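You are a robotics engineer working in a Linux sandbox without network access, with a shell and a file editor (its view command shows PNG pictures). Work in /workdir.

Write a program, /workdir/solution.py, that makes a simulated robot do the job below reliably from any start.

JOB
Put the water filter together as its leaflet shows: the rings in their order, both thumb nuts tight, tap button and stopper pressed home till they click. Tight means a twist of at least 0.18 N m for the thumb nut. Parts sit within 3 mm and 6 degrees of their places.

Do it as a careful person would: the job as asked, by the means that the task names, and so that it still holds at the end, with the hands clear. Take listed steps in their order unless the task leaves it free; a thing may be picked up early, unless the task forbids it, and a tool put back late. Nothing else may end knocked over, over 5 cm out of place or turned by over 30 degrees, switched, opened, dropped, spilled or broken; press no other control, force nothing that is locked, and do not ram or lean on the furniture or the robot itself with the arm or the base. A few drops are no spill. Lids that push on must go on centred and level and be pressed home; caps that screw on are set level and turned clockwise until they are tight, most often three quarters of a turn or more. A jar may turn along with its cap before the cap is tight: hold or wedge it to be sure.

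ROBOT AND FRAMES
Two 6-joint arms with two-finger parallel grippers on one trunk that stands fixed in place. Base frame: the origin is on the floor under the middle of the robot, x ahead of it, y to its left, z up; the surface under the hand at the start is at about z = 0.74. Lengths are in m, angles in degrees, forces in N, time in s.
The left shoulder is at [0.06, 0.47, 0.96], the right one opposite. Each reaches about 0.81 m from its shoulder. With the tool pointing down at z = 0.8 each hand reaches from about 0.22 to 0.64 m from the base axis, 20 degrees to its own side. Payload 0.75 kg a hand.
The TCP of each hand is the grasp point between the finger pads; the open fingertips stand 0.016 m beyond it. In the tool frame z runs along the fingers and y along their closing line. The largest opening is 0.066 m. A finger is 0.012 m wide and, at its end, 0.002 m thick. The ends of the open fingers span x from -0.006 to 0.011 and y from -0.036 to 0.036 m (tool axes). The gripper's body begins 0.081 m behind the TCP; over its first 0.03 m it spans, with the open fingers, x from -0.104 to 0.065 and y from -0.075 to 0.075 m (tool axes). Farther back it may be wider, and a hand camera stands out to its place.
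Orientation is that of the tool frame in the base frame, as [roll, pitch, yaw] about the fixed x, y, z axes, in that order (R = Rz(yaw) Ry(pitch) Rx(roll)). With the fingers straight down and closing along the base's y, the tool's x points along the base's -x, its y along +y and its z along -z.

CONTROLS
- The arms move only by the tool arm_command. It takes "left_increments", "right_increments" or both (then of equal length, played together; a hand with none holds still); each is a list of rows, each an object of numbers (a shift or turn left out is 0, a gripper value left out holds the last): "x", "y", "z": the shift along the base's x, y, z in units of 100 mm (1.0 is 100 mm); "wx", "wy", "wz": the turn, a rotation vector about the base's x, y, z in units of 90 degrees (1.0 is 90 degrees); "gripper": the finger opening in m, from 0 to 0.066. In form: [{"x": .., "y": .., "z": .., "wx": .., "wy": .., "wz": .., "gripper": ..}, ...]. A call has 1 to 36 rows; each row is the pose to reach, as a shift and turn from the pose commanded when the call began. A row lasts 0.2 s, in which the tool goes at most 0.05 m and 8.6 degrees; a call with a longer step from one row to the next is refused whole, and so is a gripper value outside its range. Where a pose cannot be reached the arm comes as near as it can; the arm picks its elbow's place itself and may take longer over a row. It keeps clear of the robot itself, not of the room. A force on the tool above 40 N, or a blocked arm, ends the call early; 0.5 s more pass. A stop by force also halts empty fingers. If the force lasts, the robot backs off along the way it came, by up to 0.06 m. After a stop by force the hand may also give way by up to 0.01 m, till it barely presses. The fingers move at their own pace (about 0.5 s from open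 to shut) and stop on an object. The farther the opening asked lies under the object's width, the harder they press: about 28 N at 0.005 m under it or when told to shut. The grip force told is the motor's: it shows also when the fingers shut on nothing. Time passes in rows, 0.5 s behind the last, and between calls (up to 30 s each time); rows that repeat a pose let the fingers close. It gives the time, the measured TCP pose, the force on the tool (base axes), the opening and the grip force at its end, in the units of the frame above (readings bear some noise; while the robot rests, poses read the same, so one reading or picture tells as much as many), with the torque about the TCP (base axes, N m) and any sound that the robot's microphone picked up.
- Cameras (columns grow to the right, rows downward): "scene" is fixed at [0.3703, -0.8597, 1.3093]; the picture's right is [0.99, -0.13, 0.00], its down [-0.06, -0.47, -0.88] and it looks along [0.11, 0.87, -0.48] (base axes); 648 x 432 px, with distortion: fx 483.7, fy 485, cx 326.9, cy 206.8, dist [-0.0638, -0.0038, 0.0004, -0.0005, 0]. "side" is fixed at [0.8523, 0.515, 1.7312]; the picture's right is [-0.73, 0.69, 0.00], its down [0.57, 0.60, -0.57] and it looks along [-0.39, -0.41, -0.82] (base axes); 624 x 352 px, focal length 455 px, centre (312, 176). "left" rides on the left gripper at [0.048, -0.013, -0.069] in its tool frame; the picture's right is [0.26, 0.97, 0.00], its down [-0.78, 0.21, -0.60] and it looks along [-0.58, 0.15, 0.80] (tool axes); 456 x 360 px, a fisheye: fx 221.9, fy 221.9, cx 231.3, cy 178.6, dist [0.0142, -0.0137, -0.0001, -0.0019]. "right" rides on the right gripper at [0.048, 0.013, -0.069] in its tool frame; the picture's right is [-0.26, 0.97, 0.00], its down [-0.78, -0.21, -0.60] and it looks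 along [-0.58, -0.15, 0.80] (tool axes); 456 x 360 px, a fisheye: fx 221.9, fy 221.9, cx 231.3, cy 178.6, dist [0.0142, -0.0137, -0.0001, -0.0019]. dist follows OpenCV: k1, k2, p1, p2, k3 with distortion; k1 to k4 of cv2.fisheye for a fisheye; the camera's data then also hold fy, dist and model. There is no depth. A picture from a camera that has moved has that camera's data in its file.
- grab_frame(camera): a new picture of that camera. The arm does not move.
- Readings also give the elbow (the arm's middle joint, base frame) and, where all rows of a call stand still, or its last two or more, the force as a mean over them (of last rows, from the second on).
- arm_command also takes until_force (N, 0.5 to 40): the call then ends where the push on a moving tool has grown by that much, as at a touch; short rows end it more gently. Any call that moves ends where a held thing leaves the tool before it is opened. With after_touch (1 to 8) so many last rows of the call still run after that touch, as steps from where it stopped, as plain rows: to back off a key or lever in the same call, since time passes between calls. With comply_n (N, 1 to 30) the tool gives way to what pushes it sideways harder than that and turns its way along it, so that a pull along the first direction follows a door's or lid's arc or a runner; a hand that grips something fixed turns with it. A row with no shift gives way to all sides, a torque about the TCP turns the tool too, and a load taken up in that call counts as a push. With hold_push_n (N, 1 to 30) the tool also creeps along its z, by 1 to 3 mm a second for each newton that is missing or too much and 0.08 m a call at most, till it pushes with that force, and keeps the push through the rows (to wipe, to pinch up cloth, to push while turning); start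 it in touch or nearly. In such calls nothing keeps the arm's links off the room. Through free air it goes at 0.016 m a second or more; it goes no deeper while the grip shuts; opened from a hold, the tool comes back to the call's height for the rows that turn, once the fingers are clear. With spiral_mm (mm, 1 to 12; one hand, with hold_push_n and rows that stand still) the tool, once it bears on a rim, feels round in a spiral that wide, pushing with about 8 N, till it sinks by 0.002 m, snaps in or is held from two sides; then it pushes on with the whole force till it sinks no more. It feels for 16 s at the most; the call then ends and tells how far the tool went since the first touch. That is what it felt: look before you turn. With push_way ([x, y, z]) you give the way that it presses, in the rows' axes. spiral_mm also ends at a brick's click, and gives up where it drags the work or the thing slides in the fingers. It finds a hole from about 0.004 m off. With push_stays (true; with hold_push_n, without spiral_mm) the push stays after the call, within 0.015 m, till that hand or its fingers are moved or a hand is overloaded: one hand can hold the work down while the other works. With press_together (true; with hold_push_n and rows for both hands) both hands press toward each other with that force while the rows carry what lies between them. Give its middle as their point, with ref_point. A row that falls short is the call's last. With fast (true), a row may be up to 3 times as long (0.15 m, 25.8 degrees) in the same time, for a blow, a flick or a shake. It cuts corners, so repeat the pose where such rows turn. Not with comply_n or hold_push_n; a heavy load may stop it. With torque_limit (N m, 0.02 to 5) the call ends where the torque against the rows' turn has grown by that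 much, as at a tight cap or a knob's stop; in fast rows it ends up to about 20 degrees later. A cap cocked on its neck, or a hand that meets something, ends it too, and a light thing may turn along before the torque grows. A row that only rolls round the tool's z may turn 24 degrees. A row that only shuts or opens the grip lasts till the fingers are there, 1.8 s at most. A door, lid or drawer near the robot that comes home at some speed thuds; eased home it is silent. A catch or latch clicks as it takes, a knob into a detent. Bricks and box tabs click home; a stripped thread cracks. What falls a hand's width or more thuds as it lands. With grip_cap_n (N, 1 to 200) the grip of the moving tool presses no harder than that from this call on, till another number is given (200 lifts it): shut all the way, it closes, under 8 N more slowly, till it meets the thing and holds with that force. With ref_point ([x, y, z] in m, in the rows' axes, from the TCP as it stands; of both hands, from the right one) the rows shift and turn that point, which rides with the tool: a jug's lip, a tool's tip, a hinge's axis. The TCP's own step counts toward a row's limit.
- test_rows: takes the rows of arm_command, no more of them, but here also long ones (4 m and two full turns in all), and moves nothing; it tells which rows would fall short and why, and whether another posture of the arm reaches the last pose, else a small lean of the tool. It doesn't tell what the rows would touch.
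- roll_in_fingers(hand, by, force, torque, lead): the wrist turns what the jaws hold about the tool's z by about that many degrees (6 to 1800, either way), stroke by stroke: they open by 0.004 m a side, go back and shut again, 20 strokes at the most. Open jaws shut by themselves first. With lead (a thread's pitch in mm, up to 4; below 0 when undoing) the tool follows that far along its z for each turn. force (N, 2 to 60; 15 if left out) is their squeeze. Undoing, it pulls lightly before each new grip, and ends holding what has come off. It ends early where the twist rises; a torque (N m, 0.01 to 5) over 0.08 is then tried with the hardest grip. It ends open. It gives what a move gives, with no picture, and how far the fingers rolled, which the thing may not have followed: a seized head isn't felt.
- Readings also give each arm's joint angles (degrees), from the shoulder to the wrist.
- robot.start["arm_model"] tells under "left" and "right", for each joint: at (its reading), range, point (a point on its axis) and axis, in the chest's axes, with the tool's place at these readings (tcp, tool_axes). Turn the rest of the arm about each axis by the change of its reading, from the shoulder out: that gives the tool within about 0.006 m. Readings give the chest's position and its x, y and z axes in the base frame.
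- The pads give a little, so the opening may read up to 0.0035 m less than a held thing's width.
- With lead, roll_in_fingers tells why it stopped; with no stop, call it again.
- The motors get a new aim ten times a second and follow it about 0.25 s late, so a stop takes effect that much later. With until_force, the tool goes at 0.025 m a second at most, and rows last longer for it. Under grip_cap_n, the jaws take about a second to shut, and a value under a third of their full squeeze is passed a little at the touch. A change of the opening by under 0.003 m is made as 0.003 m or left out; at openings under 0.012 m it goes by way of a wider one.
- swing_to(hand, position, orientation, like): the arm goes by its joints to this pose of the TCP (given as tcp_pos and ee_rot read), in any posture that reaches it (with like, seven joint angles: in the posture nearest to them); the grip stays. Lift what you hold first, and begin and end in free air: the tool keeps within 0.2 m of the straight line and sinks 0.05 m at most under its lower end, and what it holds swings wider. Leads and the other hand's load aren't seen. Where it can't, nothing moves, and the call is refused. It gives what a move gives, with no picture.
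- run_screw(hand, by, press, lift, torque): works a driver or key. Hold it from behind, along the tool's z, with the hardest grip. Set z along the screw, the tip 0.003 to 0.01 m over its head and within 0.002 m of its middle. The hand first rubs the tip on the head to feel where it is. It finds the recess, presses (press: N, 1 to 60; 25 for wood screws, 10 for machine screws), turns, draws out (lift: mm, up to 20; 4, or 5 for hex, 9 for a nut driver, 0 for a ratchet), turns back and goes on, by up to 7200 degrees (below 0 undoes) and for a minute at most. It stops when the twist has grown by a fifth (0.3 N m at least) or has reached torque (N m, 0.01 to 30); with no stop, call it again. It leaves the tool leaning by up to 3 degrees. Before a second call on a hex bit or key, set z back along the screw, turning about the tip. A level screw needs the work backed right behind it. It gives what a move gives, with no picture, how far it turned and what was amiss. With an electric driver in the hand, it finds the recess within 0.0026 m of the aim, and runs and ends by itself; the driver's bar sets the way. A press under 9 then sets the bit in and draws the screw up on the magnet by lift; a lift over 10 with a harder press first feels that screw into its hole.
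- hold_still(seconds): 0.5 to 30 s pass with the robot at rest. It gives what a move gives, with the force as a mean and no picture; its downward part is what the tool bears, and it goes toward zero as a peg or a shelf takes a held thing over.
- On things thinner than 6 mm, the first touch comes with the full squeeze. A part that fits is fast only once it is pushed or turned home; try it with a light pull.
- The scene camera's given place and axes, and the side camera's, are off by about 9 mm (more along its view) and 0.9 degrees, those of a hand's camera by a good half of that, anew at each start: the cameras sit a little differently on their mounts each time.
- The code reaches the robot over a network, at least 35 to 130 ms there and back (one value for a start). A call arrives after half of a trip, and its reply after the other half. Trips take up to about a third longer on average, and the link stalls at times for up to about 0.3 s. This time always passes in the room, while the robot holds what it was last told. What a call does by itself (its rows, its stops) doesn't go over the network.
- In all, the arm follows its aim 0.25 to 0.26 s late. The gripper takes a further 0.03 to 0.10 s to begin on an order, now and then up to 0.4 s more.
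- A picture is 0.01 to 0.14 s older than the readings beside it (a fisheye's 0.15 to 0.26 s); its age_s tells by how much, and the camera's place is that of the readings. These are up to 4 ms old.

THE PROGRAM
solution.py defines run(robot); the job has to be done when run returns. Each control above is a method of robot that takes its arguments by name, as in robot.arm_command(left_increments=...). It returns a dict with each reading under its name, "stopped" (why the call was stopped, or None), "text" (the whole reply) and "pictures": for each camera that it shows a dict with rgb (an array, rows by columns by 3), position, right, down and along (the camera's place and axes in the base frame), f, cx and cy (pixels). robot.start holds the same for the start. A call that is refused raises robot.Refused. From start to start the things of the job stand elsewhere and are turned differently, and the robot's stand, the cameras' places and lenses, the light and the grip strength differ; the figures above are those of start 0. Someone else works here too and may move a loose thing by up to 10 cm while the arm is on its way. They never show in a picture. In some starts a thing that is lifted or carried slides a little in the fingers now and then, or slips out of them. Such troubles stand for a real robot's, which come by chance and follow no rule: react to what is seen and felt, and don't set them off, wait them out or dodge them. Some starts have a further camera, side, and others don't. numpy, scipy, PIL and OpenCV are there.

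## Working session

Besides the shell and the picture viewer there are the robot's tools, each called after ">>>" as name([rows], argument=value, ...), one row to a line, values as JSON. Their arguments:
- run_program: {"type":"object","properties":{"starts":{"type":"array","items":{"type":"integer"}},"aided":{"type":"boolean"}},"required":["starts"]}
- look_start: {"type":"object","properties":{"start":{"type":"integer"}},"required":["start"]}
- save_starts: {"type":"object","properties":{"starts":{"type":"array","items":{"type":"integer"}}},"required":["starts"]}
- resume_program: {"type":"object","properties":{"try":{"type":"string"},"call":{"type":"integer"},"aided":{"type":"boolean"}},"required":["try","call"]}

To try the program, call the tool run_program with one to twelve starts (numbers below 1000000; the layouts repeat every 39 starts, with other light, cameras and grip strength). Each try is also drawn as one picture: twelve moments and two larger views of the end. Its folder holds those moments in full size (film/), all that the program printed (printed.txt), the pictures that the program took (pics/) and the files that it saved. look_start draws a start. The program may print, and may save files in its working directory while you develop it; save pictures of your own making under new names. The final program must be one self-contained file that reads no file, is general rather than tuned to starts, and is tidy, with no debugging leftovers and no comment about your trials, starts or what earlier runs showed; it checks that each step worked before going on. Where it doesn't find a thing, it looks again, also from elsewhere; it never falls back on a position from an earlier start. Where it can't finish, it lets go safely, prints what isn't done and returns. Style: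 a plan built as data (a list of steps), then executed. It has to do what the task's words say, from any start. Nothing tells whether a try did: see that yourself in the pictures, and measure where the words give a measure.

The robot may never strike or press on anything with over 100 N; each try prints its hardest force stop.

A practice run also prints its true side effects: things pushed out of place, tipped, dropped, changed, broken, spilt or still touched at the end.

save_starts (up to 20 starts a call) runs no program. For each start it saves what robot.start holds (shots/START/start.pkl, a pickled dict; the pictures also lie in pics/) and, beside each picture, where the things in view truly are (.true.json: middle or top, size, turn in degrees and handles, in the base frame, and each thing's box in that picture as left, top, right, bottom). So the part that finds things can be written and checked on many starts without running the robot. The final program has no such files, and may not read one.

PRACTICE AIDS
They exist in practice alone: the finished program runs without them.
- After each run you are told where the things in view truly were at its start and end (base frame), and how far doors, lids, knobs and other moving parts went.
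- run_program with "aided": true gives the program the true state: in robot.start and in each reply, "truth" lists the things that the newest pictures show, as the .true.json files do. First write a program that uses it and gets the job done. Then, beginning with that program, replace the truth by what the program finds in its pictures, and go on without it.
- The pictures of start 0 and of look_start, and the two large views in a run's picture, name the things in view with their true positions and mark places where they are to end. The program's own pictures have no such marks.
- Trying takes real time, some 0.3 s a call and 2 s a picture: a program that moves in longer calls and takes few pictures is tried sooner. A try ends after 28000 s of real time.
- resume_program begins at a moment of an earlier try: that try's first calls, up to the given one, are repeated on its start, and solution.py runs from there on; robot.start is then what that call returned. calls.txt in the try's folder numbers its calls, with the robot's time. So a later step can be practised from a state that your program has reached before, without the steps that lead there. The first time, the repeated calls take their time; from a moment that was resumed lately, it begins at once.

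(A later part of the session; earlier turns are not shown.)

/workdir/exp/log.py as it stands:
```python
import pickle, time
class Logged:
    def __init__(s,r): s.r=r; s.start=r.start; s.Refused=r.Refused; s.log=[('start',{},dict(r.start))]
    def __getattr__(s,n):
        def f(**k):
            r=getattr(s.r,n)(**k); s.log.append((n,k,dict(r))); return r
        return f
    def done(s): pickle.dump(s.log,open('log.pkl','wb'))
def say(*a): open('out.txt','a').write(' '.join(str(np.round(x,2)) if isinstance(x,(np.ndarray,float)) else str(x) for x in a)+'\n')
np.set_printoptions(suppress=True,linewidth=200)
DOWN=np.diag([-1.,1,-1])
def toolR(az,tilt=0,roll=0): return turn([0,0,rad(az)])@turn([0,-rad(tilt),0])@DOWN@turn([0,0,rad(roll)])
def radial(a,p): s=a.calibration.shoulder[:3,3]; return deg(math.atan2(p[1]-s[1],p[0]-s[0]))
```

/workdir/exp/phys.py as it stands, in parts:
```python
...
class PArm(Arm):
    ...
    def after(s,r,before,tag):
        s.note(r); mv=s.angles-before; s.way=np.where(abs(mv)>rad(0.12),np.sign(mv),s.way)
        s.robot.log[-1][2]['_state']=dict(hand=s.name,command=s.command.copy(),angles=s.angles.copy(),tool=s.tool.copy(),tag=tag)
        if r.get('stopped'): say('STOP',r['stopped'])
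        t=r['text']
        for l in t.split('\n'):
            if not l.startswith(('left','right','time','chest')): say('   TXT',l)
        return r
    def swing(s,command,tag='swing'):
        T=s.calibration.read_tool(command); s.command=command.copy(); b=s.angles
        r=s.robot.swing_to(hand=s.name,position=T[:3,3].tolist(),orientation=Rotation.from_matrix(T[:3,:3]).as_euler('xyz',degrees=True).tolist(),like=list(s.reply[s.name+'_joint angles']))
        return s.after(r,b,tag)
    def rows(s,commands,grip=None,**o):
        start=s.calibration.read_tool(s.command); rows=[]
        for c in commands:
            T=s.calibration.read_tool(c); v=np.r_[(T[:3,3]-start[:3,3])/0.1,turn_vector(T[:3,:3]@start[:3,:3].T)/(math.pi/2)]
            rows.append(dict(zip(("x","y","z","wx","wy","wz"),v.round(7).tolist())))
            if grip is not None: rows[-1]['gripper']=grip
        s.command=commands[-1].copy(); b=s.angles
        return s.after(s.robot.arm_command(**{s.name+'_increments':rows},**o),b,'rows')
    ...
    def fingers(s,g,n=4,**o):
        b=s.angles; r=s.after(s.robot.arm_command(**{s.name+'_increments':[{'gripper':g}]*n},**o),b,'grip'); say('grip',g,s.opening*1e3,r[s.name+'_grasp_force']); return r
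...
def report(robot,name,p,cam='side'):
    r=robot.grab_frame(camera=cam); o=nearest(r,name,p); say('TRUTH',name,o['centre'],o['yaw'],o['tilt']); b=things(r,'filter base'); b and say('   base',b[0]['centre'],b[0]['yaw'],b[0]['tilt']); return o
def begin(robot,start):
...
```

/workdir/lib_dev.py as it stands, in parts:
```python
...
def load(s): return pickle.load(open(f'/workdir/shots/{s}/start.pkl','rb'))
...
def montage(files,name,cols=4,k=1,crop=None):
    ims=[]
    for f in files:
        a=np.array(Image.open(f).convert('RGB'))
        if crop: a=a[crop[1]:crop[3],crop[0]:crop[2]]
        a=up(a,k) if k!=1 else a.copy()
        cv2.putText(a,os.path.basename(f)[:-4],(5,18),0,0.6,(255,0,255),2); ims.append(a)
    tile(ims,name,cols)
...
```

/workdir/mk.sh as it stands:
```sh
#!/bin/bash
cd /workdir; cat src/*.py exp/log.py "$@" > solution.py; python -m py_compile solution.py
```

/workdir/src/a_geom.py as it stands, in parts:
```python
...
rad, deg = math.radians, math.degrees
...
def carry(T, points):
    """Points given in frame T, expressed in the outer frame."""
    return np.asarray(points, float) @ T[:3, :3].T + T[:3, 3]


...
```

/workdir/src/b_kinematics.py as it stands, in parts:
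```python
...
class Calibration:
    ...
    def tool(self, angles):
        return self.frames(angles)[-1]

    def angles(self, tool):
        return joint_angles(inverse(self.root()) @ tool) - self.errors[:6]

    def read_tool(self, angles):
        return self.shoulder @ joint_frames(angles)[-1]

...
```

```bash
cd /workdir && python - <<'E'
from dev import *
log=pickle.load(open('runs/014_start0/log.pkl','rb'))
for n,k,r in log[1:]: print(n,r['time'],r['left_tcp_pos'],r['left_ee_rot'],r['left_joint angles'],r['left_opening'], r.get('_state',{}).get('tool',np.eye(4))[:3,3]*1e3)
log=pickle.load(open('runs/013_start0/log.pkl','rb'))
for n,k,r in log[1:]:
    s=r.get('_state')
    if s: print(s['tag'],r['time'],np.degrees(s['angles']),np.degrees(s['command']-s['angles']),r['left_force'])
E
```

```text
hold_still 133.9 [0.4368, 0.1334, 1.0371] [-179.7, 15.7, 136.1] [41.4, 18.5, 0.0, 70.8, 1.1, 75.1, -2.8] 0.066 [0. 0. 0.]
arm_command 135.0 [0.4375, 0.1327, 1.047] [-179.7, 16.1, 136.2] [41.4, 18.5, 0.0, 69.0, 1.0, 76.5, -2.7] 0.066 [ 438.46  133.72 1045.42]
swing_to 135.8 [0.4386, 0.132, 1.0452] [-179.8, 16.4, 136.1] [41.4, 18.5, 0.0, 69.4, 1.0, 75.8, -2.7] 0.066 [ 439.55  133.02 1043.61]
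arm_command 138.4 [0.2323, 0.0717, 1.0407] [-179.6, 12.4, 111.9] [66.2, 6.2, 0.0, 86.9, 0.9, 74.5, -2.1] 0.066 [ 233.95   72.94 1038.4 ]
swing_to 139.3 [0.2323, 0.0718, 1.0407] [-179.6, 12.4, 111.9] [66.2, 6.2, 0.0, 86.9, 0.9, 74.5, -2.1] 0.066 [ 233.95   73.04 1038.4 ]
arm_command 141.7 [0.2306, 0.0728, 0.8512] [-179.6, 12.3, 112.1] [66.4, 18.2, 0.0, 108.7, 1.0, 40.9, -2.3] 0.066 [232.14  75.15 849.09]
swing_to 142.6 [0.2306, 0.0731, 0.85] [-179.6, 12.1, 112.1] [66.4, 18.3, 0.0, 108.7, 1.0, 40.9, -2.3] 0.066 [232.14  75.46 847.9 ]
swing_to 143.4 [0.2308, 0.0717, 0.8435] [-179.6, 12.2, 112.1] [66.4, 19.3, 0.0, 108.8, 1.1, 39.9, -2.3] 0.066 [232.33  74.09 841.4 ]
swing_to 144.3 [0.2314, 0.0713, 0.8358] [-179.7, 12.3, 111.9] [66.5, 20.2, 0.0, 109.0, 1.0, 38.6, -2.5] 0.066 [232.92  73.72 833.72]
swing_to 145.2 [0.2311, 0.0714, 0.8279] [-179.7, 12.3, 111.8] [66.5, 21.2, 0.0, 109.5, 1.0, 37.2, -2.6] 0.066 [232.6   73.86 825.83]
swing_to 146.0 [0.2334, 0.0711, 0.8205] [179.6, 12.7, 111.7] [66.5, 22.0, 0.0, 109.9, 0.0, 35.5, -1.9] 0.066 [234.9   73.57 818.46]
rows 2.4 [-23.81 -26.19 122.99  -0.84  82.53   2.49] [ 0.05 -0.33 -0.51 -0.    0.06  0.02] [6.0, -3.8, 3.8]
swing 3.2 [-23.81 -26.19 122.99  -0.84  82.53   2.49] [ 0.05 -0.33 -0.51 -0.    0.06  0.02] [0.5, -1.5, 0.3]
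rows 5.9 [-24.02   2.34 147.37  -1.19  30.32   2.81] [-0.45 -0.08  0.19  0.19 -0.1  -0.57] [2.4, 1.8, 4.3]
swing 6.7 [-24.04   2.36 147.53  -1.19  30.14   2.79] [-0.42 -0.1   0.03  0.2   0.08 -0.55] [3.2, 1.0, 4.0]
servo 7.5 [-24.15   3.34 147.52  -1.03  29.06   2.35] [-0.46 -0.28  0.04  0.36 -0.16 -0.58] [1.3, 1.7, 4.9]
servo 8.4 [-24.3    3.36 147.57  -0.65  28.58   1.66] [-0.31 -0.29 -0.02 -0.02 -0.06  0.11] [3.8, 0.2, 1.9]
servo 9.3 [-24.43   4.28 147.7   -0.45  27.53   1.37] [-0.19 -0.05 -0.02 -0.23 -0.27  0.4 ] [1.5, 0.4, 3.7]
servo 10.1 [-24.46   5.73 147.8   -0.27  25.77   1.58] [-0.16 -0.09 -0.03 -0.38  0.02  0.76] [1.5, 0.3, 4.7]
servo 11.0 [-24.49   6.67 147.96  -0.28  24.78   2.07] [-0.13  0.12 -0.11 -0.52  0.03  0.78] [1.6, -0.4, 4.1]
servo 11.9 [-24.49   8.22 147.93  -0.29  23.35   2.18] [-0.13 -0.01 -0.09 -0.53  0.18  0.84] [1.4, -0.7, 4.4]
servo 12.8 [-24.48   9.33 147.98  -0.3   22.3    2.2 ] [-0.14 -0.03 -0.13 -0.55  0.27  1.05] [2.1, -0.6, 4.0]
grip 14.4 [-24.58   9.48 147.89  -0.25  22.74   2.05] [-0.03 -0.18 -0.04 -0.6  -0.17  1.2 ] [-1.3, 2.7, 3.6]
rows 17.5 [-23.66 -26.13 122.74  -0.63  82.72   2.42] [-0.1  -0.38 -1.16 -0.21 -0.03 -0.17] [0.4, 0.3, -6.2]
swing 18.4 [-23.68 -26.14 122.67  -0.64  82.7    2.3 ] [-0.08 -0.38 -1.09 -0.2  -0.01 -0.06] [-0.7, 1.6, -3.8]
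rows 21.9 [-41.54  32.06  50.9   -0.8   97.27   1.96] [-0.17 -0.27 -1.43 -0.11 -0.02  0.46] [-13.4, 11.4, -7.2]
swing 22.8 [-41.56  32.43  50.27  -0.8   97.43   1.93] [-0.15 -0.65 -0.8  -0.11 -0.19  0.48] [-14.0, 12.9, -6.2]
servo 23.6 [-41.56  32.44  51.98  -0.89  96.01   2.05] [-0.15 -0.65 -0.15  0.1  -0.09  0.37] [3.4, -3.4, 3.0]
servo 24.5 [-41.56  32.53  52.88  -0.59  95.01   2.19] [-0.15 -2.15  0.16 -0.03 -0.31  0.23] [14.4, -12.1, 4.1]
servo 25.4 [-41.59  31.43  55.1   -0.72  93.1    2.27] [-0.12 -1.88 -0.37 -0.05  0.1   0.15] [15.1, -13.5, 2.9]
servo 26.2 [-41.6   31.34  55.79  -0.53  92.29   2.38] [-0.11 -1.79 -0.29 -0.    0.04  0.03] [13.9, -11.9, 3.2]
servo 27.1 [-41.59  31.33  57.35  -0.52  90.84   2.4 ] [-0.12 -1.79 -0.52  0.03  0.22  0.01] [14.8, -13.5, 3.3]
servo 28.2 [-41.58  31.32  58.33  -0.52  89.78   2.42] [-0.13 -1.77 -0.39  0.03  0.2  -0.  ] [13.4, -11.1, 2.2]
servo 29.0 [-41.6   31.26  59.15  -0.42  89.11   2.4 ] [-0.11 -1.71 -0.02 -0.09 -0.24  0.01] [11.3, -9.7, 3.5]
servo 29.9 [-41.61  31.16  60.22  -0.43  87.94   2.4 ] [-0.1  -1.61  0.3  -0.22 -0.56  0.01] [9.6, -8.2, 3.7]
servo 30.8 [-41.6   31.17  61.63  -0.43  86.52   2.42] [-0.11 -1.62  0.19 -0.28 -0.51 -0.01] [9.9, -7.8, 1.9]
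servo 31.6 [-41.61  31.52  63.09  -0.52  84.91   2.34] [-0.11 -0.31 -0.44 -0.27  0.11  0.08] [-3.1, 3.4, 1.9]
servo 32.5 [-41.55  31.87  63.14  -0.61  84.91   2.41] [-0.16 -0.53 -0.22 -0.18 -0.3   0.01] [-4.3, 4.0, 2.4]
servo 33.4 [-41.51  31.94  64.08  -0.62  83.6    2.36] [-0.2  -0.59 -0.08 -0.22 -0.4   0.06] [2.1, -0.4, 4.8]
servo 34.3 [-41.5   31.97  64.74  -0.62  82.82   2.38] [-0.21 -0.62  0.24 -0.35 -0.69  0.04] [2.0, -1.0, 5.1]
servo 35.1 [-41.48  32.    66.02  -0.74  81.31   2.43] [-0.23 -0.5   0.07 -0.4  -0.45 -0.02] [1.5, 0.1, 4.6]
servo 36.0 [-41.49  32.17  66.95  -0.74  80.21   2.44] [-0.22 -0.34 -0.27 -0.49 -0.08 -0.02] [1.6, -0.3, 4.5]
servo 36.8 [-41.39  32.37  67.4   -1.04  79.67   2.4 ] [-0.33 -0.16 -0.33 -0.28 -0.12  0.02] [0.7, 0.0, 5.6]
servo 37.7 [-41.36  32.87  67.97  -1.04  78.69   2.34] [-0.48 -0.25 -0.26  0.06 -0.12  0.07] [0.0, 0.2, 4.5]
servo 38.5 [-41.48  33.38  68.23  -0.72  78.22   2.36] [-0.5  -0.59  0.23 -0.01 -0.59  0.05] [1.8, 0.2, 5.0]
servo 39.4 [-41.58  33.45  69.86  -0.64  76.21   2.37] [-0.41 -0.66 -0.27 -0.29  0.02  0.04] [4.5, -2.8, 3.5]
servo 40.2 [-41.56  33.42  70.07  -0.64  75.93   2.4 ] [-0.43 -0.47 -0.37 -0.29  0.02  0.02] [3.6, -2.4, 3.6]
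grip 42.0 [-41.69  33.52  70.06  -0.74  76.05   2.39] [-0.3  -0.57 -0.35 -0.19 -0.1   0.03] [-3.5, 3.2, 1.9]
rows 44.0 [-41.62  32.88  47.49  -0.92  99.47   2.23] [ 0.37 -0.64 -0.73  0.01  0.03 -0.38] [-14.0, 12.4, -7.7]
swing 44.8 [-41.61  32.86  47.53  -0.92  99.45   2.14] [ 0.36 -0.62 -0.77  0.01  0.05 -0.28] [-6.7, 5.4, -2.3]
rows 48.2 [-14.29  -9.32 108.16  -0.62  80.88   1.81] [ 0.74 -1.28  0.08 -0.08 -0.08  0.71] [7.7, -3.2, 2.8]
swing 49.0 [-13.95  -9.66 108.42  -0.63  80.77   2.25] [ 0.4  -0.94 -0.18 -0.07  0.03  0.26] [8.7, -2.5, 2.7]
rows 51.7 [-13.56  13.   130.27  -0.81  37.06   2.69] [-0.07 -0.22 -0.24  0.02  0.02 -0.12] [2.1, 1.7, 3.6]
swing 52.5 [-13.58  12.98 130.36  -0.81  36.98   2.67] [-0.06 -0.21 -0.33  0.02  0.09 -0.11] [-1.6, 0.7, 3.2]
servo 53.4 [-13.82  13.52 130.05  -0.67  36.45   2.02] [-0.35 -0.21 -0.78 -0.11 -0.22 -0.05] [-6.2, 3.0, 4.0]
servo 54.2 [-13.86  13.54 129.89  -1.03  36.19   1.97] [-0.4  -0.23 -0.71  0.06 -0.28 -0.  ] [-7.5, 2.5, 3.0]
servo 55.1 [-13.91  13.53 129.8   -0.87  36.18   1.99] [-0.35 -0.23 -0.62  0.1  -0.16 -0.02] [-6.8, 3.3, 2.7]
servo 55.9 [-13.92  13.61 129.76  -0.87  36.14   1.98] [-0.34 -0.31 -0.58  0.19  0.14 -0.01] [-2.2, 1.3, 2.7]
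servo 56.7 [-13.94  13.63 129.82  -0.85  36.46   2.04] [-0.32 -0.33 -0.64  0.28  0.13 -0.07] [-4.7, 1.7, 1.4]
servo 57.6 [-13.95  14.31 129.78  -0.86  35.73   2.05] [-0.31 -0.16 -0.6   0.32  0.08 -0.08] [-4.1, 0.8, 3.7]
servo 58.4 [-13.91  15.34 130.2   -0.88  34.58   2.11] [-0.35 -0.18  0.12  0.42 -0.12 -0.14] [1.6, 0.8, 5.3]
servo 59.3 [-14.02  16.33 130.2   -0.72  33.48   1.99] [-0.24 -0.31  0.12  0.29 -0.26 -0.02] [1.1, 0.4, 4.4]
servo 60.2 [-13.95  16.91 130.52  -0.78  31.98   2.12] [-0.31 -0.15 -0.1   0.5   0.05 -0.15] [2.2, -0.5, 4.1]
servo 61.0 [-13.94  17.89 130.53  -0.81  30.99   2.26] [-0.32 -0.09 -0.11  0.58  0.01 -0.11] [0.9, 0.7, 4.2]
grip 62.7 [-14.03  18.01 130.6   -0.61  31.     2.59] [-0.23 -0.2  -0.18  0.38 -0.   -0.45] [1.1, -0.1, 4.7]
rows 65.6 [-13.88  -9.37 108.12  -0.63  80.78   2.22] [ 0.17 -1.23 -0.78 -0.07  0.12 -0.31] [0.1, -1.5, -5.7]
swing 66.4 [-13.93  -9.57 108.07  -0.53  80.82   2.16] [ 0.22 -1.04 -0.73 -0.17  0.08 -0.25] [3.8, -0.9, -1.4]
rows 69.8 [-41.38  31.63  51.24  -0.92  96.87   2.51] [-0.33  0.23 -2.29  0.01  0.82 -0.1 ] [-13.7, 11.9, -7.6]
swing 70.6 [-41.39  32.22  50.3   -0.92  97.32   2.49] [-0.32 -0.35 -1.36  0.01  0.37 -0.08] [-13.0, 12.7, -6.4]
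servo 71.5 [-41.42  32.5   51.18  -0.89  96.67   2.47] [-0.29 -0.63  0.07 -0.03 -0.2  -0.06] [1.4, -1.2, 2.6]
servo 72.3 [-41.43  32.27  53.5   -0.79  94.57   2.41] [-0.28 -2.01 -0.38 -0.03  0.12  0.01] [15.4, -12.9, 3.9]
servo 73.2 [-41.43  32.04  53.83  -0.79  94.36   2.41] [-0.28 -2.42  0.11 -0.16 -0.54  0.01] [12.7, -9.8, 1.7]
servo 74.1 [-41.45  31.39  55.17  -1.14  92.59   2.4 ] [-0.26 -2.32  0.49  0.11 -0.57  0.02] [13.5, -12.1, 3.2]
servo 74.9 [-41.43  31.22  57.15  -0.93  90.98   2.45] [-0.28 -2.14  0.06  0.28 -0.13 -0.04] [15.1, -13.0, 2.5]
servo 76.0 [-41.45  31.02  58.66  -0.93  89.66   2.45] [-0.26 -1.95 -0.31  0.29  0.08 -0.04] [15.2, -12.9, 2.5]
servo 76.9 [-41.46  31.04  59.14  -0.83  89.05   2.45] [-0.25 -1.97 -0.06  0.24 -0.23 -0.04] [13.4, -11.4, 2.7]
servo 77.7 [-41.47  31.04  60.06  -0.74  88.03   2.46] [-0.24 -1.97  0.31  0.11 -0.58 -0.04] [12.2, -10.4, 3.0]
servo 78.6 [-41.5   31.03  61.98  -0.84  86.12   2.46] [-0.21 -0.35 -0.24  0.03 -0.07 -0.04] [1.0, -1.5, 3.5]
servo 79.4 [-41.47  31.44  62.75  -0.63  85.24   2.38] [-0.24 -0.21 -0.59 -0.05  0.26  0.03] [1.6, -1.3, 4.7]
servo 80.2 [-41.51  31.81  62.91  -0.62  84.9    2.35] [-0.2  -0.45 -0.18 -0.35 -0.11  0.07] [1.4, 0.0, 4.2]
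servo 81.1 [-41.51  31.85  64.06  -0.72  83.62   2.37] [-0.2  -0.49 -0.04 -0.39 -0.21  0.04] [2.1, -0.2, 5.0]
servo 81.9 [-41.5   31.82  65.24  -0.83  82.47   2.3 ] [-0.21 -0.46 -0.24 -0.33 -0.16  0.11] [0.8, -0.5, 3.7]
servo 82.8 [-41.48  32.11  65.63  -0.83  81.8    2.33] [-0.23 -0.49 -0.01 -0.22 -0.44  0.08] [2.0, -0.6, 4.8]
servo 83.6 [-41.48  32.36  66.58  -0.83  80.59   2.36] [-0.23 -0.55  0.04 -0.22 -0.48  0.06] [1.1, -0.9, 4.2]
servo 84.5 [-41.47  32.58  67.24  -0.83  79.72   2.38] [-0.24 -0.59  0.18 -0.24 -0.61  0.04] [0.6, 0.5, 4.9]
servo 85.3 [-41.47  32.81  67.97  -0.83  78.76   2.29] [-0.24 -0.6   0.29 -0.35 -0.74  0.12] [1.7, 0.3, 4.7]
servo 86.2 [-41.48  32.96  69.07  -0.94  77.41   2.32] [-0.23 -0.5  -0.02 -0.29 -0.45  0.09] [1.5, 0.1, 4.4]
grip 87.9 [-41.48  33.06  69.14  -1.36  77.06   2.53] [-0.23 -0.6  -0.09  0.13 -0.1  -0.11] [1.3, -2.2, 3.9]
rows 89.7 [-41.43  32.81  47.26  -0.72  99.75   2.05] [-0.2  -0.46 -1.08 -0.05  0.21 -0.24] [-14.2, 12.3, -6.8]
swing 90.6 [-41.43  32.85  47.19  -0.72  99.79   2.05] [-0.2  -0.5  -1.   -0.05  0.18 -0.24] [-13.3, 12.5, -6.4]
rows 92.5 [-30.61   7.23  90.18  -0.83  67.61   2.43] [ 0.18 -1.81  0.1  -0.05 -0.37  0.05] [10.1, -7.4, 2.8]
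swing 93.4 [-30.61   7.18  90.19  -0.83  67.65   2.43] [ 0.18 -1.76  0.1  -0.05 -0.41  0.06] [11.0, -6.9, 2.6]
rows 96.0 [-30.75  25.26 109.64  -1.19  30.31   2.91] [-0.15 -0.49  0.39  0.28 -0.76 -0.6 ] [2.4, -1.1, 4.1]
swing 96.8 [-30.77  25.29 109.88  -1.18  30.06   2.89] [-0.13 -0.51  0.16  0.28 -0.51 -0.58] [2.3, 0.1, 4.2]
servo 97.7 [-30.75  25.4  110.27  -0.82  28.54   2.11] [-0.14 -0.33 -0.09  0.07 -0.1  -0.4 ] [2.5, 0.6, 4.2]
servo 98.5 [-30.74  25.56 110.35  -0.79  28.2    2.  ] [-0.21 -0.32 -0.17 -0.14  0.15 -0.29] [2.5, -0.1, 4.0]
servo 99.3 [-30.74  25.59 110.2   -0.99  29.02   1.89] [-0.29 -0.35 -0.96 -0.08  0.15 -0.18] [-6.6, 4.8, 1.8]
servo 100.1 [-30.76  25.6  110.06  -1.04  29.05   2.39] [-0.34 -0.36 -0.99  0.1  -0.01  0.2 ] [-7.4, 4.6, 3.3]
servo 101.0 [-30.81  25.63 109.81  -0.87  29.17   2.3 ] [-0.3  -0.4  -0.74 -0.24 -0.32  0.3 ] [-7.4, 5.7, 1.9]
servo 101.8 [-30.84  26.26 109.76  -0.86  28.69   2.25] [-0.26 -0.35 -0.69 -0.28 -0.38  0.34] [-4.9, 4.7, 2.4]
servo 102.7 [-30.83  26.96 109.77  -0.91  27.68   2.31] [-0.27 -0.32 -0.71 -0.13  0.1   0.34] [-2.3, 1.2, 4.2]
servo 103.5 [-30.83  27.7  110.24  -0.95  27.07   2.45] [-0.27 -0.35  0.03 -0.02 -0.21  0.2 ] [1.4, -0.8, 4.2]
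servo 104.4 [-30.79  28.44 110.38  -1.47  25.7    3.26] [-0.31 -0.41 -0.11  0.56  0.03 -0.61] [1.1, -1.0, 4.0]
servo 105.2 [-30.85  29.11 110.28  -0.41  25.52   1.77] [-0.25 -0.44 -0.01 -0.08 -0.48 -0.05] [0.5, 0.2, 4.1]
servo 106.0 [-30.86  29.11 110.37  -0.67  25.02   1.99] [-0.24 -0.45 -0.1  -0.32 -0.3   0.63] [0.4, 0.8, 4.1]
grip 107.7 [-30.87  29.15 110.47  -0.71  24.69   2.41] [-0.23 -0.49 -0.2  -0.28  0.04  0.22] [-2.8, 2.6, 3.7]
rows 110.6 [-30.65   7.22  90.33  -0.99  67.28   2.65] [-0.02 -1.8  -0.94  0.11  0.06 -0.61] [-0.2, 0.0, -6.3]
swing 111.4 [-30.65   7.14  90.21  -0.91  67.48   2.32] [-0.03 -1.71 -0.82  0.03 -0.14 -0.29] [1.7, -0.1, -4.7]
rows 113.4 [-41.59  18.74  73.24  -0.76  72.74   2.16] [-0.12 -0.29 -1.51 -0.11  0.38  0.29] [-9.8, 8.6, -5.4]
swing 114.2 [-41.62  18.86  72.92  -0.86  73.04   2.16] [-0.09 -0.41 -1.19 -0.02  0.09  0.29] [-9.3, 8.4, -4.3]
servo 115.1 [-41.61  18.86  74.11  -0.92  71.76   2.41] [-0.11 -0.41 -0.47  0.14  0.24  0.05] [3.0, -2.1, 4.0]
servo 115.9 [-41.61  18.9   74.89  -0.77  70.93   2.56] [-0.1  -0.4  -0.45  0.19  0.19 -0.11] [1.6, -1.9, 3.9]
servo 116.8 [-41.6   19.14  75.21  -0.61  70.56   2.33] [-0.11 -0.58  0.2   0.18 -0.55 -0.47] [0.9, 0.4, 3.7]
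servo 117.6 [-41.62  19.08  77.05  -0.29  68.48   1.82] [-0.09 -0.52 -0.07 -0.09 -0.23 -0.13] [1.8, 0.0, 4.3]
servo 118.5 [-41.6   19.21  77.39  -0.54  68.11   2.04] [-0.12 -0.6   0.22 -0.03 -0.64  0.42] [1.2, -1.0, 4.7]
servo 119.6 [-41.63  19.21  78.77  -0.46  66.53   2.08] [-0.08 -0.47 -0.3  -0.1  -0.05  0.38] [3.3, -2.5, 4.5]
servo 120.4 [-41.64  19.38  78.95  -0.47  66.07   2.08] [-0.08 -0.36 -0.18 -0.07 -0.01  0.38] [0.5, -0.7, 3.7]
servo 121.3 [-41.68  19.64  79.78  -0.26  65.28   2.06] [-0.04 -0.33 -0.09 -0.17 -0.16  0.4 ] [0.6, -2.1, 3.1]
servo 122.1 [-41.66  19.82  80.82  -0.33  63.96   2.3 ] [-0.05 -0.31 -0.26 -0.24  0.02  0.16] [1.5, -1.3, 3.8]
servo 123.0 [-41.6   20.08  81.23  -0.45  63.4    2.42] [-0.11 -0.33 -0.07 -0.15 -0.22  0.04] [2.2, -1.5, 3.3]
servo 123.8 [-41.68  20.32  82.21  -0.29  62.07   1.8 ] [-0.04 -0.38 -0.15 -0.38 -0.09  0.  ] [1.7, -0.3, 3.1]
servo 124.6 [-41.68  20.44  82.8   -0.36  61.25   2.02] [-0.03 -0.31 -0.1  -0.35 -0.12  0.39] [1.8, -1.5, 4.5]
servo 125.5 [-41.66  20.79  83.59  -0.37  60.13   2.05] [-0.05 -0.34 -0.16 -0.29  0.03  0.47] [1.3, -0.9, 5.1]
servo 126.3 [-41.59  20.97  84.22  -0.54  59.31   2.31] [-0.13 -0.28 -0.18 -0.11  0.04  0.3 ] [1.2, -2.3, 4.2]
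servo 127.2 [-41.6   21.27  84.93  -0.54  58.31   2.31] [-0.12 -0.23 -0.27 -0.13  0.11  0.29] [1.9, -1.4, 4.7]
servo 128.1 [-41.6   21.59  85.47  -0.55  57.45   2.32] [-0.12 -0.2  -0.28 -0.13  0.09  0.29] [1.5, -0.6, 4.0]
grip 130.2 [-41.6   21.71  85.42  -0.73  57.29   2.22] [-0.11 -0.32 -0.23  0.05  0.26  0.38] [0.4, -1.2, -0.6]
rows 131.8 [-41.36  18.44  71.14  -1.1   74.86   3.02] [-0.06 -1.32 -1.29  0.19  0.17 -0.72] [-2.6, 1.9, -4.7]
swing 132.7 [-41.4   18.5   70.86  -1.01  75.07   2.67] [-0.02 -1.38 -1.01  0.1  -0.04 -0.37] [-1.7, 0.9, -4.2]
```

```bash
cd /workdir && python - <<'E'
s=open('exp/phys.py').read()
s=s.replace("""        T=s.calibration.read_tool(command); s.command=command.copy(); b=s.angles
        r=s.robot.swing_to(hand=s.name,position=T[:3,3].tolist(),orientation=Rotation.from_matrix(T[:3,:3]).as_euler('xyz',degrees=True).tolist(),like=list(s.reply[s.name+'_joint angles']))
""","""        T=s.calibration.read_tool(command); b=s.angles
        try: r=s.robot.swing_to(hand=s.name,position=T[:3,3].tolist(),orientation=Rotation.from_matrix(T[:3,:3]).as_euler('xyz',degrees=True).tolist(),like=list(s.reply[s.name+'_joint angles']))
        except s.robot.Refused as e:
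            say('   refused',T[:3,3]*1e3); return s.rows([command]*2)
        s.command=command.copy()
""")
open('exp/phys.py','w').write(s)
E
./mk.sh exp/phys.py exp/e9.py
```

```text
(no output)
```

>>> resume_program(try="runs/013_start0", call=136, aided=true)

```text
start 0: the program ran to its end; ended at 231 s after 100 calls; force stops 0; side effects: wf nut0 is still touched; picture: runs/015_start0/film.png
truly, at the start (base frame, m): filter base middle [0.417, 0.096, 0.861], turned -93.0 degrees; rubber seat middle [0.262, 0.379, 0.756], turned 15.0 degrees; mineral ring middle [0.235, 0.287, 0.759], turned 17.0 degrees; upper tank middle [0.547, 0.428, 0.804], turned -121.0 degrees; carbon ring middle [0.443, 0.241, 0.761], turned -71.0 degrees; ceramic candle middle [0.234, 0.073, 0.783], turned 157.0 degrees; rubber seat middle [0.271, -0.223, 0.756], turned -120.0 degrees; mineral ring middle [0.453, -0.323, 0.761], turned -106.0 degrees; carbon ring middle [0.224, -0.136, 0.761], turned 73.0 degrees; sand ring middle [0.356, 0.396, 0.761], turned 104.0 degrees; sand ring middle [0.366, -0.04, 0.761], turned -144.0 degrees; ceramic candle middle [0.301, -0.109, 0.783], turned -176.0 degrees; tank lid middle [0.443, -0.186, 0.769], turned -93.0 degrees; thumb nut middle [0.403, 0.515, 0.76], turned -81.0 degrees; thumb nut middle [0.284, -0.334, 0.76], turned -125.0 degrees; filler stopper middle [0.435, -0.058, 0.764], turned -111.0 degrees
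truly, at the end (base frame, m): filter base middle [0.417, 0.096, 0.861], turned -92.0 degrees; rubber seat middle [0.439, 0.135, 0.889], turned -1.0 degrees; mineral ring middle [0.235, 0.287, 0.759], turned 17.0 degrees; upper tank middle [0.547, 0.428, 0.804], turned -121.0 degrees; carbon ring middle [0.438, 0.134, 0.921], turned -81.0 degrees; ceramic candle middle [0.438, 0.133, 0.925], turned -177.0 degrees; rubber seat middle [0.271, -0.223, 0.756], turned -120.0 degrees; mineral ring middle [0.453, -0.323, 0.761], turned -106.0 degrees; carbon ring middle [0.224, -0.136, 0.761], turned 73.0 degrees; sand ring middle [0.438, 0.134, 0.903], turned 77.0 degrees; sand ring middle [0.366, -0.04, 0.761], turned -144.0 degrees; ceramic candle middle [0.301, -0.109, 0.783], turned -176.0 degrees; tank lid middle [0.443, -0.186, 0.769], turned -93.0 degrees; thumb nut middle [0.438, 0.134, 0.971], turned -129.0 degrees; thumb nut middle [0.284, -0.334, 0.76], turned -125.0 degrees; filler stopper middle [0.435, -0.058, 0.764], turned -111.0 degrees
```

```bash
cd /workdir && cat $(ls -d runs/* | tail -1)/out.txt
```

```text
pt [ 5.83  0.   27.65]
   refused [233.03  69.09 815.68]
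  servo 0 [-0.89 -0.28 -2.9 ] [-0.06  0.37  0.01] [1.2, -1.5, 4.1]
   refused [232.17  68.76 812.85]
  servo 1 [-0.67 -0.43 -2.  ] [-0.15  0.33  0.01] [1.9, -1.8, 3.9]
   refused [231.6   68.36 810.97]
  servo 2 [-0.47 -0.63 -1.8 ] [-0.15  0.33  0.01] [1.6, -0.5, 4.5]
grip 0.0 53.2 27.4
TRUTH ceramic candle [0.234, 0.07, 1.034] 157.0 1
   base [0.417, 0.096, 0.861] -93.0 0
in hand [ 5.89 -0.46 29.49]
  creep [-0.11 -0.36  2.87] 1051.44 [2.7, -1.9, 4.0]
  creep [-0.44 -0.31  3.46] 1045.65 [13.3, -10.9, 4.0]
  creep [-0.31  0.35 -0.43] 1044.31 [13.0, -12.1, 2.8]
  creep [ 0.43 -0.56 -0.34] 1039.01 [12.9, -11.1, 3.4]
  creep [ 0.24 -0.33 -1.45] 1034.91 [11.8, -10.6, 3.9]
  servo 0 [ 0.24 -0.33 -1.45] [ 0.22 -0.08 -0.33] [11.8, -10.6, 3.9]
  servo 1 [ 0.24 -0.33 -1.35] [ 0.22 -0.08 -0.33] [10.3, -10.7, 2.1]
  servo 2 [ 0.34 -0.43 -1.45] [ 0.22 -0.08 -0.33] [9.9, -9.1, 2.6]
  servo 3 [ 0.11 -0.09 -1.55] [ 0.29 -0.01 -0.33] [6.2, -6.3, 0.4]
  servo 4 [ 0.11 -0.09 -1.65] [ 0.29 -0.01 -0.33] [6.1, -6.4, 1.3]
  servo 5 [ 0.11 -0.19 -1.75] [ 0.29 -0.01 -0.33] [3.7, -3.2, -2.5]
TRUTH ceramic candle [0.439, 0.133, 1.005] -178.0 1
   base [0.417, 0.096, 0.861] -93.0 0
  creep [-1.23  0.92 -2.12] 1032.6 [9.8, -8.6, 3.8]
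  creep [-0.37  0.09  2.04] 1023.7 [11.8, -9.4, 2.4]
  creep [ 1.11  0.51 -0.68] 1021.69 [12.5, -11.1, 2.3]
  creep [-0.26 -0.05 -2.22] 1018.5 [9.9, -9.5, 1.8]
  creep [-0.48  0.15 -2.36] 1013.9 [9.3, -7.9, 3.8]
  creep [ 0.44 -0.8  -0.2 ] 1007.01 [10.4, -9.0, 2.9]
  creep [-0.52  0.36 -2.52] 1004.6 [9.1, -9.5, 1.5]
  creep [0.84 0.94 1.05] 996.3 [1.0, -0.9, 3.2]
  creep [ 0.05 -0.83 -0.01] 992.62 [1.3, -1.5, 3.3]
  creep [0.47 0.07 1.97] 985.91 [2.1, -2.9, 3.6]
  creep [-0.09  0.23 -1.16] 984.31 [1.5, -1.5, 3.9]
  creep [-0.24  0.1  -0.59] 979.01 [1.3, -1.1, 3.0]
  creep [ 0.07 -0.43  0.07] 973.61 [0.7, -1.2, 2.6]
  creep [ 0.1  -1.32  1.61] 967.35 [-2.7, 1.8, 0.1]
  creep [-0.26  0.07 -0.9 ] 965.13 [1.2, -0.7, 3.4]
  creep [-0.1   0.38  0.67] 958.81 [0.7, -1.3, 2.9]
  creep [ 0.04 -0.11 -0.47] 955.23 [0.9, 0.1, 3.6]
TRUTH ceramic candle [0.439, 0.133, 0.926] -178.0 1
   base [0.417, 0.096, 0.861] -93.0 0
grip 0.07 66.0 0.0
TRUTH ceramic candle [0.438, 0.133, 0.925] -178.0 1
   base [0.417, 0.096, 0.861] -93.0 0
  servo 0 [3.28 1.21 0.44] [ 0.14 -0.89  0.57] [-1.9, 0.0, 4.1]
  servo 1 [-0.85  0.81  1.36] [-0.05  0.2   0.38] [0.5, -0.5, 1.7]
  servo 2 [-0.56 -0.56  1.26] [-0.36  0.18  0.28] [2.0, 1.1, 2.5]
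grip 0.0 28.5 28.0
TRUTH thumb nut [0.402, 0.513, 1.05] -81.0 0
   base [0.417, 0.096, 0.861] -93.0 0
in hand [ 0.15 -0.49 10.84]
  creep [-0.15  0.32  3.83] 1011.86 [1.9, -3.0, 4.0]
  creep [ 0.19 -0.03  2.95] 1007.36 [9.1, -7.1, 0.9]
  creep [ 0.11 -0.38  1.39] 1003.55 [15.3, -12.6, 4.6]
  creep [-0.32 -0.25 -0.47] 1000.04 [14.8, -11.3, 3.9]
  creep [-0.43 -0.15  0.27] 993.93 [15.5, -11.7, 3.7]
  servo 0 [-0.43 -0.15  0.27] [ 0.12 -0.01  0.21] [15.5, -11.7, 3.7]
  servo 1 [1.12 0.69 1.16] [-0.1   0.2   0.11] [15.8, -13.1, 3.3]
  servo 2 [ 1.21  0.18 -0.74] [-0.24  0.2   0.1 ] [-0.2, -0.3, -6.0]
  servo 3 [-0.49 -0.3  -2.65] [-0.18  0.7   0.1 ] [6.4, -5.0, -2.6]
  servo 4 [-0.37 -0.45 -2.06] [-0.39  0.62 -0.  ] [-8.4, 7.3, -1.9]
  servo 5 [ 0.6   1.09 -0.64] [-0.17  0.28  0.  ] [-9.7, 8.9, -4.0]
TRUTH thumb nut [0.437, 0.133, 0.984] -129.0 0
   base [0.417, 0.096, 0.861] -93.0 0
CALLS 85
  creep [ 0.21 -0.91  2.4 ] 990.56 [2.8, -1.3, 4.4]
  creep [ 0.17 -0.52  2.13] 988.96 [0.0, 1.4, 2.1]
  creep [-1.14 -0.31  3.05] 986.16 [13.3, -10.1, 3.9]
  creep [-0.89 -0.4   1.68] 985.65 [15.0, -12.0, 3.3]
  creep [-0.54 -0.3  -0.2 ] 985.65 [13.5, -11.1, 3.3]
  creep [-0.41 -0.39 -1.05] 984.63 [15.3, -12.0, 4.9]
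  creep [-0.71 -0.85 -0.44] 982.14 [-3.9, 5.9, -0.5]
  creep [-0.72 -0.75 -2.21] 982.04 [-8.0, 9.3, 1.6]
  creep [-0.86 -0.59 -3.98] 981.93 [7.9, -3.9, 14.2]
  creep [-0.87 -0.44 -5.74] 981.82 [6.5, -2.9, 16.6]
  creep [-0.9  -0.12 -7.49] 981.69 [5.9, -1.6, 21.1]
TRUTH thumb nut [0.438, 0.134, 0.971] -129.0 0
   base [0.417, 0.096, 0.861] -92.0 0
```

```bash
cd /workdir && tail -22 runs/015_start0/calls.txt; ls runs/015_start0/pics; python - <<'E'
from dev import *
fs=sorted(glob.glob('runs/015_start0/pics/*_left.png'))
montage(fs,'a',cols=4)
E
```

```text
212 216.0 s swing_to
213 217.0 s swing_to
214 217.8 s swing_to
215 218.7 s swing_to
216 219.5 s swing_to
217 220.4 s swing_to
218 221.2 s swing_to
219 221.3 s grab_frame
220 221.4 s grab_frame
221 222.3 s swing_to
222 223.1 s swing_to
223 224.0 s swing_to
224 224.8 s swing_to
225 225.6 s swing_to
226 226.5 s swing_to
227 227.3 s swing_to
228 228.2 s swing_to
229 229.0 s swing_to
230 229.8 s swing_to
231 230.7 s swing_to
232 230.8 s grab_frame
233 230.9 s grab_frame
161_left.json
161_left.png
184_left.json
184_left.png
199_left.json
199_left.png
218_left.json
218_left.png
223_left.json
223_left.png
242_left.json
242_left.png
256_left.json
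256_left.png
257_scene.json
257_scene.png
269_left.json
269_left.png
270_scene.json
270_scene.png
```

View /workdir/v/a.png

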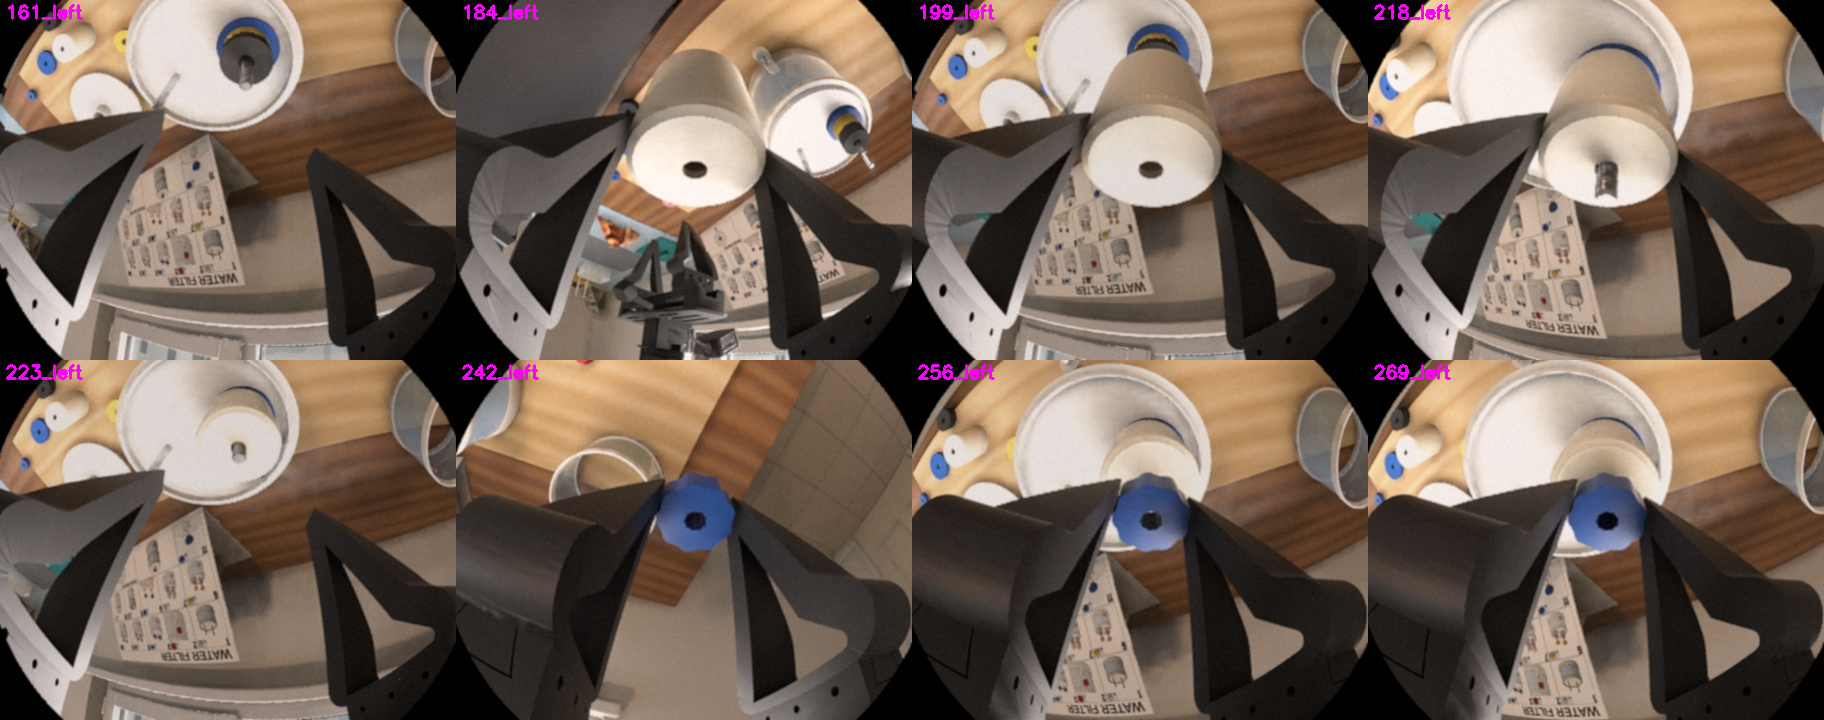

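```bash
cd /workdir && cat > exp/e10.py <<'E'
def run(robot):
    robot,arms,st,B=begin(robot,0)
    try:
        a=arms['left']; rod=carry(B,[0,-0.039,0.2192]); name='thumb nut'
        report(robot,name,rod[:2],'left')
        for i in range(8):
            b=a.angles; r=a.after(robot.roll_in_fingers(hand='left',by=180,force=20,torque=0.25,lead=2.0),b,'roll'); say(r['text'] if i==0 else '',a.tool[:3,3]*1e3,r['left_ee_rot'],r['left_moment'],r['left_opening'],r['time'])
            report(robot,name,rod[:2],'left')
    finally: robot.done()
E
./mk.sh exp/phys.py exp/e10.py
```

```text
(no output)
```

>>> resume_program(try="runs/015_start0", call=228, aided=true)

```text
start 0: the program ran to its end; ended at 319 s after 18 calls; force stops 0; side effects: none; picture: runs/016_start0/film.png
truly, at the start (base frame, m): filter base middle [0.417, 0.096, 0.861], turned -93.0 degrees; rubber seat middle [0.262, 0.379, 0.756], turned 15.0 degrees; mineral ring middle [0.235, 0.287, 0.759], turned 17.0 degrees; upper tank middle [0.547, 0.428, 0.804], turned -121.0 degrees; carbon ring middle [0.443, 0.241, 0.761], turned -71.0 degrees; ceramic candle middle [0.234, 0.073, 0.783], turned 157.0 degrees; rubber seat middle [0.271, -0.223, 0.756], turned -120.0 degrees; mineral ring middle [0.453, -0.323, 0.761], turned -106.0 degrees; carbon ring middle [0.224, -0.136, 0.761], turned 73.0 degrees; sand ring middle [0.356, 0.396, 0.761], turned 104.0 degrees; sand ring middle [0.366, -0.04, 0.761], turned -144.0 degrees; ceramic candle middle [0.301, -0.109, 0.783], turned -176.0 degrees; tank lid middle [0.443, -0.186, 0.769], turned -93.0 degrees; thumb nut middle [0.403, 0.515, 0.76], turned -81.0 degrees; thumb nut middle [0.284, -0.334, 0.76], turned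 -125.0 degrees; filler stopper middle [0.435, -0.058, 0.764], turned -111.0 degrees
truly, at the end (base frame, m): filter base middle [0.417, 0.096, 0.861], turned -93.0 degrees; rubber seat middle [0.439, 0.134, 0.889], turned -1.0 degrees; mineral ring middle [0.235, 0.287, 0.759], turned 17.0 degrees; upper tank middle [0.547, 0.428, 0.804], turned -121.0 degrees; carbon ring middle [0.439, 0.134, 0.921], turned -85.0 degrees; ceramic candle middle [0.439, 0.133, 0.925], turned 178.0 degrees; rubber seat middle [0.271, -0.223, 0.756], turned -120.0 degrees; mineral ring middle [0.453, -0.323, 0.761], turned -106.0 degrees; carbon ring middle [0.224, -0.136, 0.761], turned 73.0 degrees; sand ring middle [0.439, 0.133, 0.903], turned 76.0 degrees; sand ring middle [0.366, -0.04, 0.761], turned -144.0 degrees; ceramic candle middle [0.301, -0.109, 0.783], turned -176.0 degrees; tank lid middle [0.443, -0.186, 0.769], turned -93.0 degrees; thumb nut middle [0.438, 0.134, 0.971], turned 78.0 degrees; thumb nut middle [0.284, -0.334, 0.76], turned -125.0 degrees; filler stopper middle [0.435, -0.058, 0.764], turned -111.0 degrees
```

```bash
cd /workdir && cat $(ls -d runs/* | tail -1)/out.txt
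```

```text
TRUTH thumb nut [0.439, 0.134, 0.971] -129.0 0
   base [0.417, 0.096, 0.861] -93.0 0
STOP the arm has no room for the strokes
   TXT fingers rolled: 153.0
   TXT strokes: 5
   TXT stopped: the arm has no room for the strokes
time: 258.6
left_tcp_pos: [0.4349, 0.135, 0.9837]
left_ee_rot: [178.8, 1.4, -36.5]
left_force: [-9.5, 8.7, 0.4]
left_moment: [-0.07, -0.19, 0.09]
left_opening: 0.0268
left_grasp_force: 18.4
left_joint angles: [41.3, 31.4, 0.0, 58.9, 1.3, 90.9, -175.3]
left_elbow: [0.2159, 0.3328, 1.185]
right_tcp_pos: [0.3339, -0.1112, 1.0055]
right_ee_rot: [-179.1, -0.8, -179.6]
right_force: [-0.9, -0.4, -0.3]
right_moment: [-0.02, -0.03, -0.02]
right_opening: 0.066
right_grasp_force: 0.1
right_joint angles: [52.6, 19.5, 0.0, 73.9, 0.1, 87.8, 52.2]
right_elbow: [0.155, -0.346, 1.2231]
chest position: [0.0001, -0.0001, 0.9601]
chest axes: [[1.0, 0.0, -0.0001], [0.0, 1.0, 0.0], [0.0001, 0.0, 1.0]]
fingers rolled: 153.0
strokes: 5
stopped: the arm has no room for the strokes [435.95 136.37 982.57] [178.8, 1.4, -36.5] [-0.07, -0.19, 0.09] 0.03 258.6
TRUTH thumb nut [0.438, 0.134, 0.971] 79.0 0
   base [0.417, 0.096, 0.861] -93.0 0
STOP the force on the tool changed by as much as was asked; the commanded pose is now the measured one
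   TXT stopped: the force on the tool changed by as much as was asked; the commanded pose is now the measured one
   TXT fingers rolled: 2.0
   TXT strokes: 2
 [ 434.37  134.02 1021.  ] [179.5, 1.7, -36.7] [-0.11, -0.08, 0.08] 0.07 304.1
TRUTH thumb nut [0.438, 0.134, 0.971] 78.0 0
   base [0.417, 0.096, 0.861] -93.0 0
STOP the jaws are shut, and hold nothing
   TXT fingers rolled: 0.0
   TXT strokes: 0
   TXT stopped: the jaws are shut, and hold nothing
 [ 434.27  134.5  1024.2 ] [179.6, 1.6, -37.2] [0.01, 0.03, -0.01] 0.0 307.9
TRUTH thumb nut [0.438, 0.134, 0.971] 78.0 0
   base [0.417, 0.096, 0.861] -93.0 0
STOP the jaws are shut, and hold nothing
   TXT fingers rolled: 0.0
   TXT strokes: 0
   TXT stopped: the jaws are shut, and hold nothing
 [ 434.17  134.4  1024.5 ] [179.6, 1.5, -37.2] [-0.03, 0.0, -0.04] 0.0 310.1
TRUTH thumb nut [0.438, 0.134, 0.971] 78.0 0
   base [0.417, 0.096, 0.861] -93.0 0
STOP the jaws are shut, and hold nothing
   TXT fingers rolled: 0.0
   TXT strokes: 0
   TXT stopped: the jaws are shut, and hold nothing
 [ 434.07  134.4  1024.7 ] [179.6, 1.5, -37.2] [0.03, 0.05, -0.04] 0.0 312.4
TRUTH thumb nut [0.438, 0.134, 0.971] 78.0 0
   base [0.417, 0.096, 0.861] -93.0 0
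STOP the jaws are shut, and hold nothing
   TXT fingers rolled: 0.0
   TXT strokes: 0
   TXT stopped: the jaws are shut, and hold nothing
 [ 434.07  134.2  1024.8 ] [179.6, 1.5, -37.2] [-0.04, 0.01, -0.08] 0.0 314.7
TRUTH thumb nut [0.438, 0.134, 0.971] 78.0 0
   base [0.417, 0.096, 0.861] -93.0 0
STOP the jaws are shut, and hold nothing
   TXT fingers rolled: 0.0
   TXT strokes: 0
   TXT stopped: the jaws are shut, and hold nothing
 [ 434.07  134.2  1025.  ] [179.6, 1.5, -37.2] [0.02, 0.04, -0.09] 0.0 316.9
TRUTH thumb nut [0.438, 0.134, 0.971] 78.0 0
   base [0.417, 0.096, 0.861] -93.0 0
STOP the jaws are shut, and hold nothing
   TXT fingers rolled: 0.0
   TXT strokes: 0
   TXT stopped: the jaws are shut, and hold nothing
 [ 433.97  134.1  1025.2 ] [179.6, 1.4, -37.2] [0.0, 0.01, -0.05] 0.0 319.2
TRUTH thumb nut [0.438, 0.134, 0.971] 78.0 0
   base [0.417, 0.096, 0.861] -93.0 0
```

```bash
cd /workdir && cat > exp/e10.py <<'E'
def run(robot):
    robot,arms,st,B=begin(robot,0)
    try:
        a=arms['left']; rod=carry(B,[0,-0.039,0.2192]); name='thumb nut'
        report(robot,name,rod[:2],'left')
        def roll(by,**k):
            n=math.ceil(abs(by)/20); ax=a.calibration.read_tool(a.angles)[:3,2]; b=a.angles
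            rows=[dict(zip(('wx','wy','wz'),(ax*by*(i+1)/n/90).tolist())) for i in range(n)]
            r=a.after(robot.arm_command(left_increments=rows,**k),b,'roll'); say('roll',by,a.tool[:3,3]*1e3,np.degrees(a.angles),r['left_moment'],r['left_force'],r['left_opening'],r['time'])
        a.fingers(0.04); roll(-150)
        for i in range(8):
            a.fingers(0.0); roll(300,torque_limit=0.25); report(robot,name,rod[:2],'left'); a.fingers(0.04); report(robot,name,rod[:2],'left')
            roll(-150-deg(a.angles[5]))
    finally: robot.done()
E
./mk.sh exp/phys.py exp/e10.py
```

```text
(no output)
```

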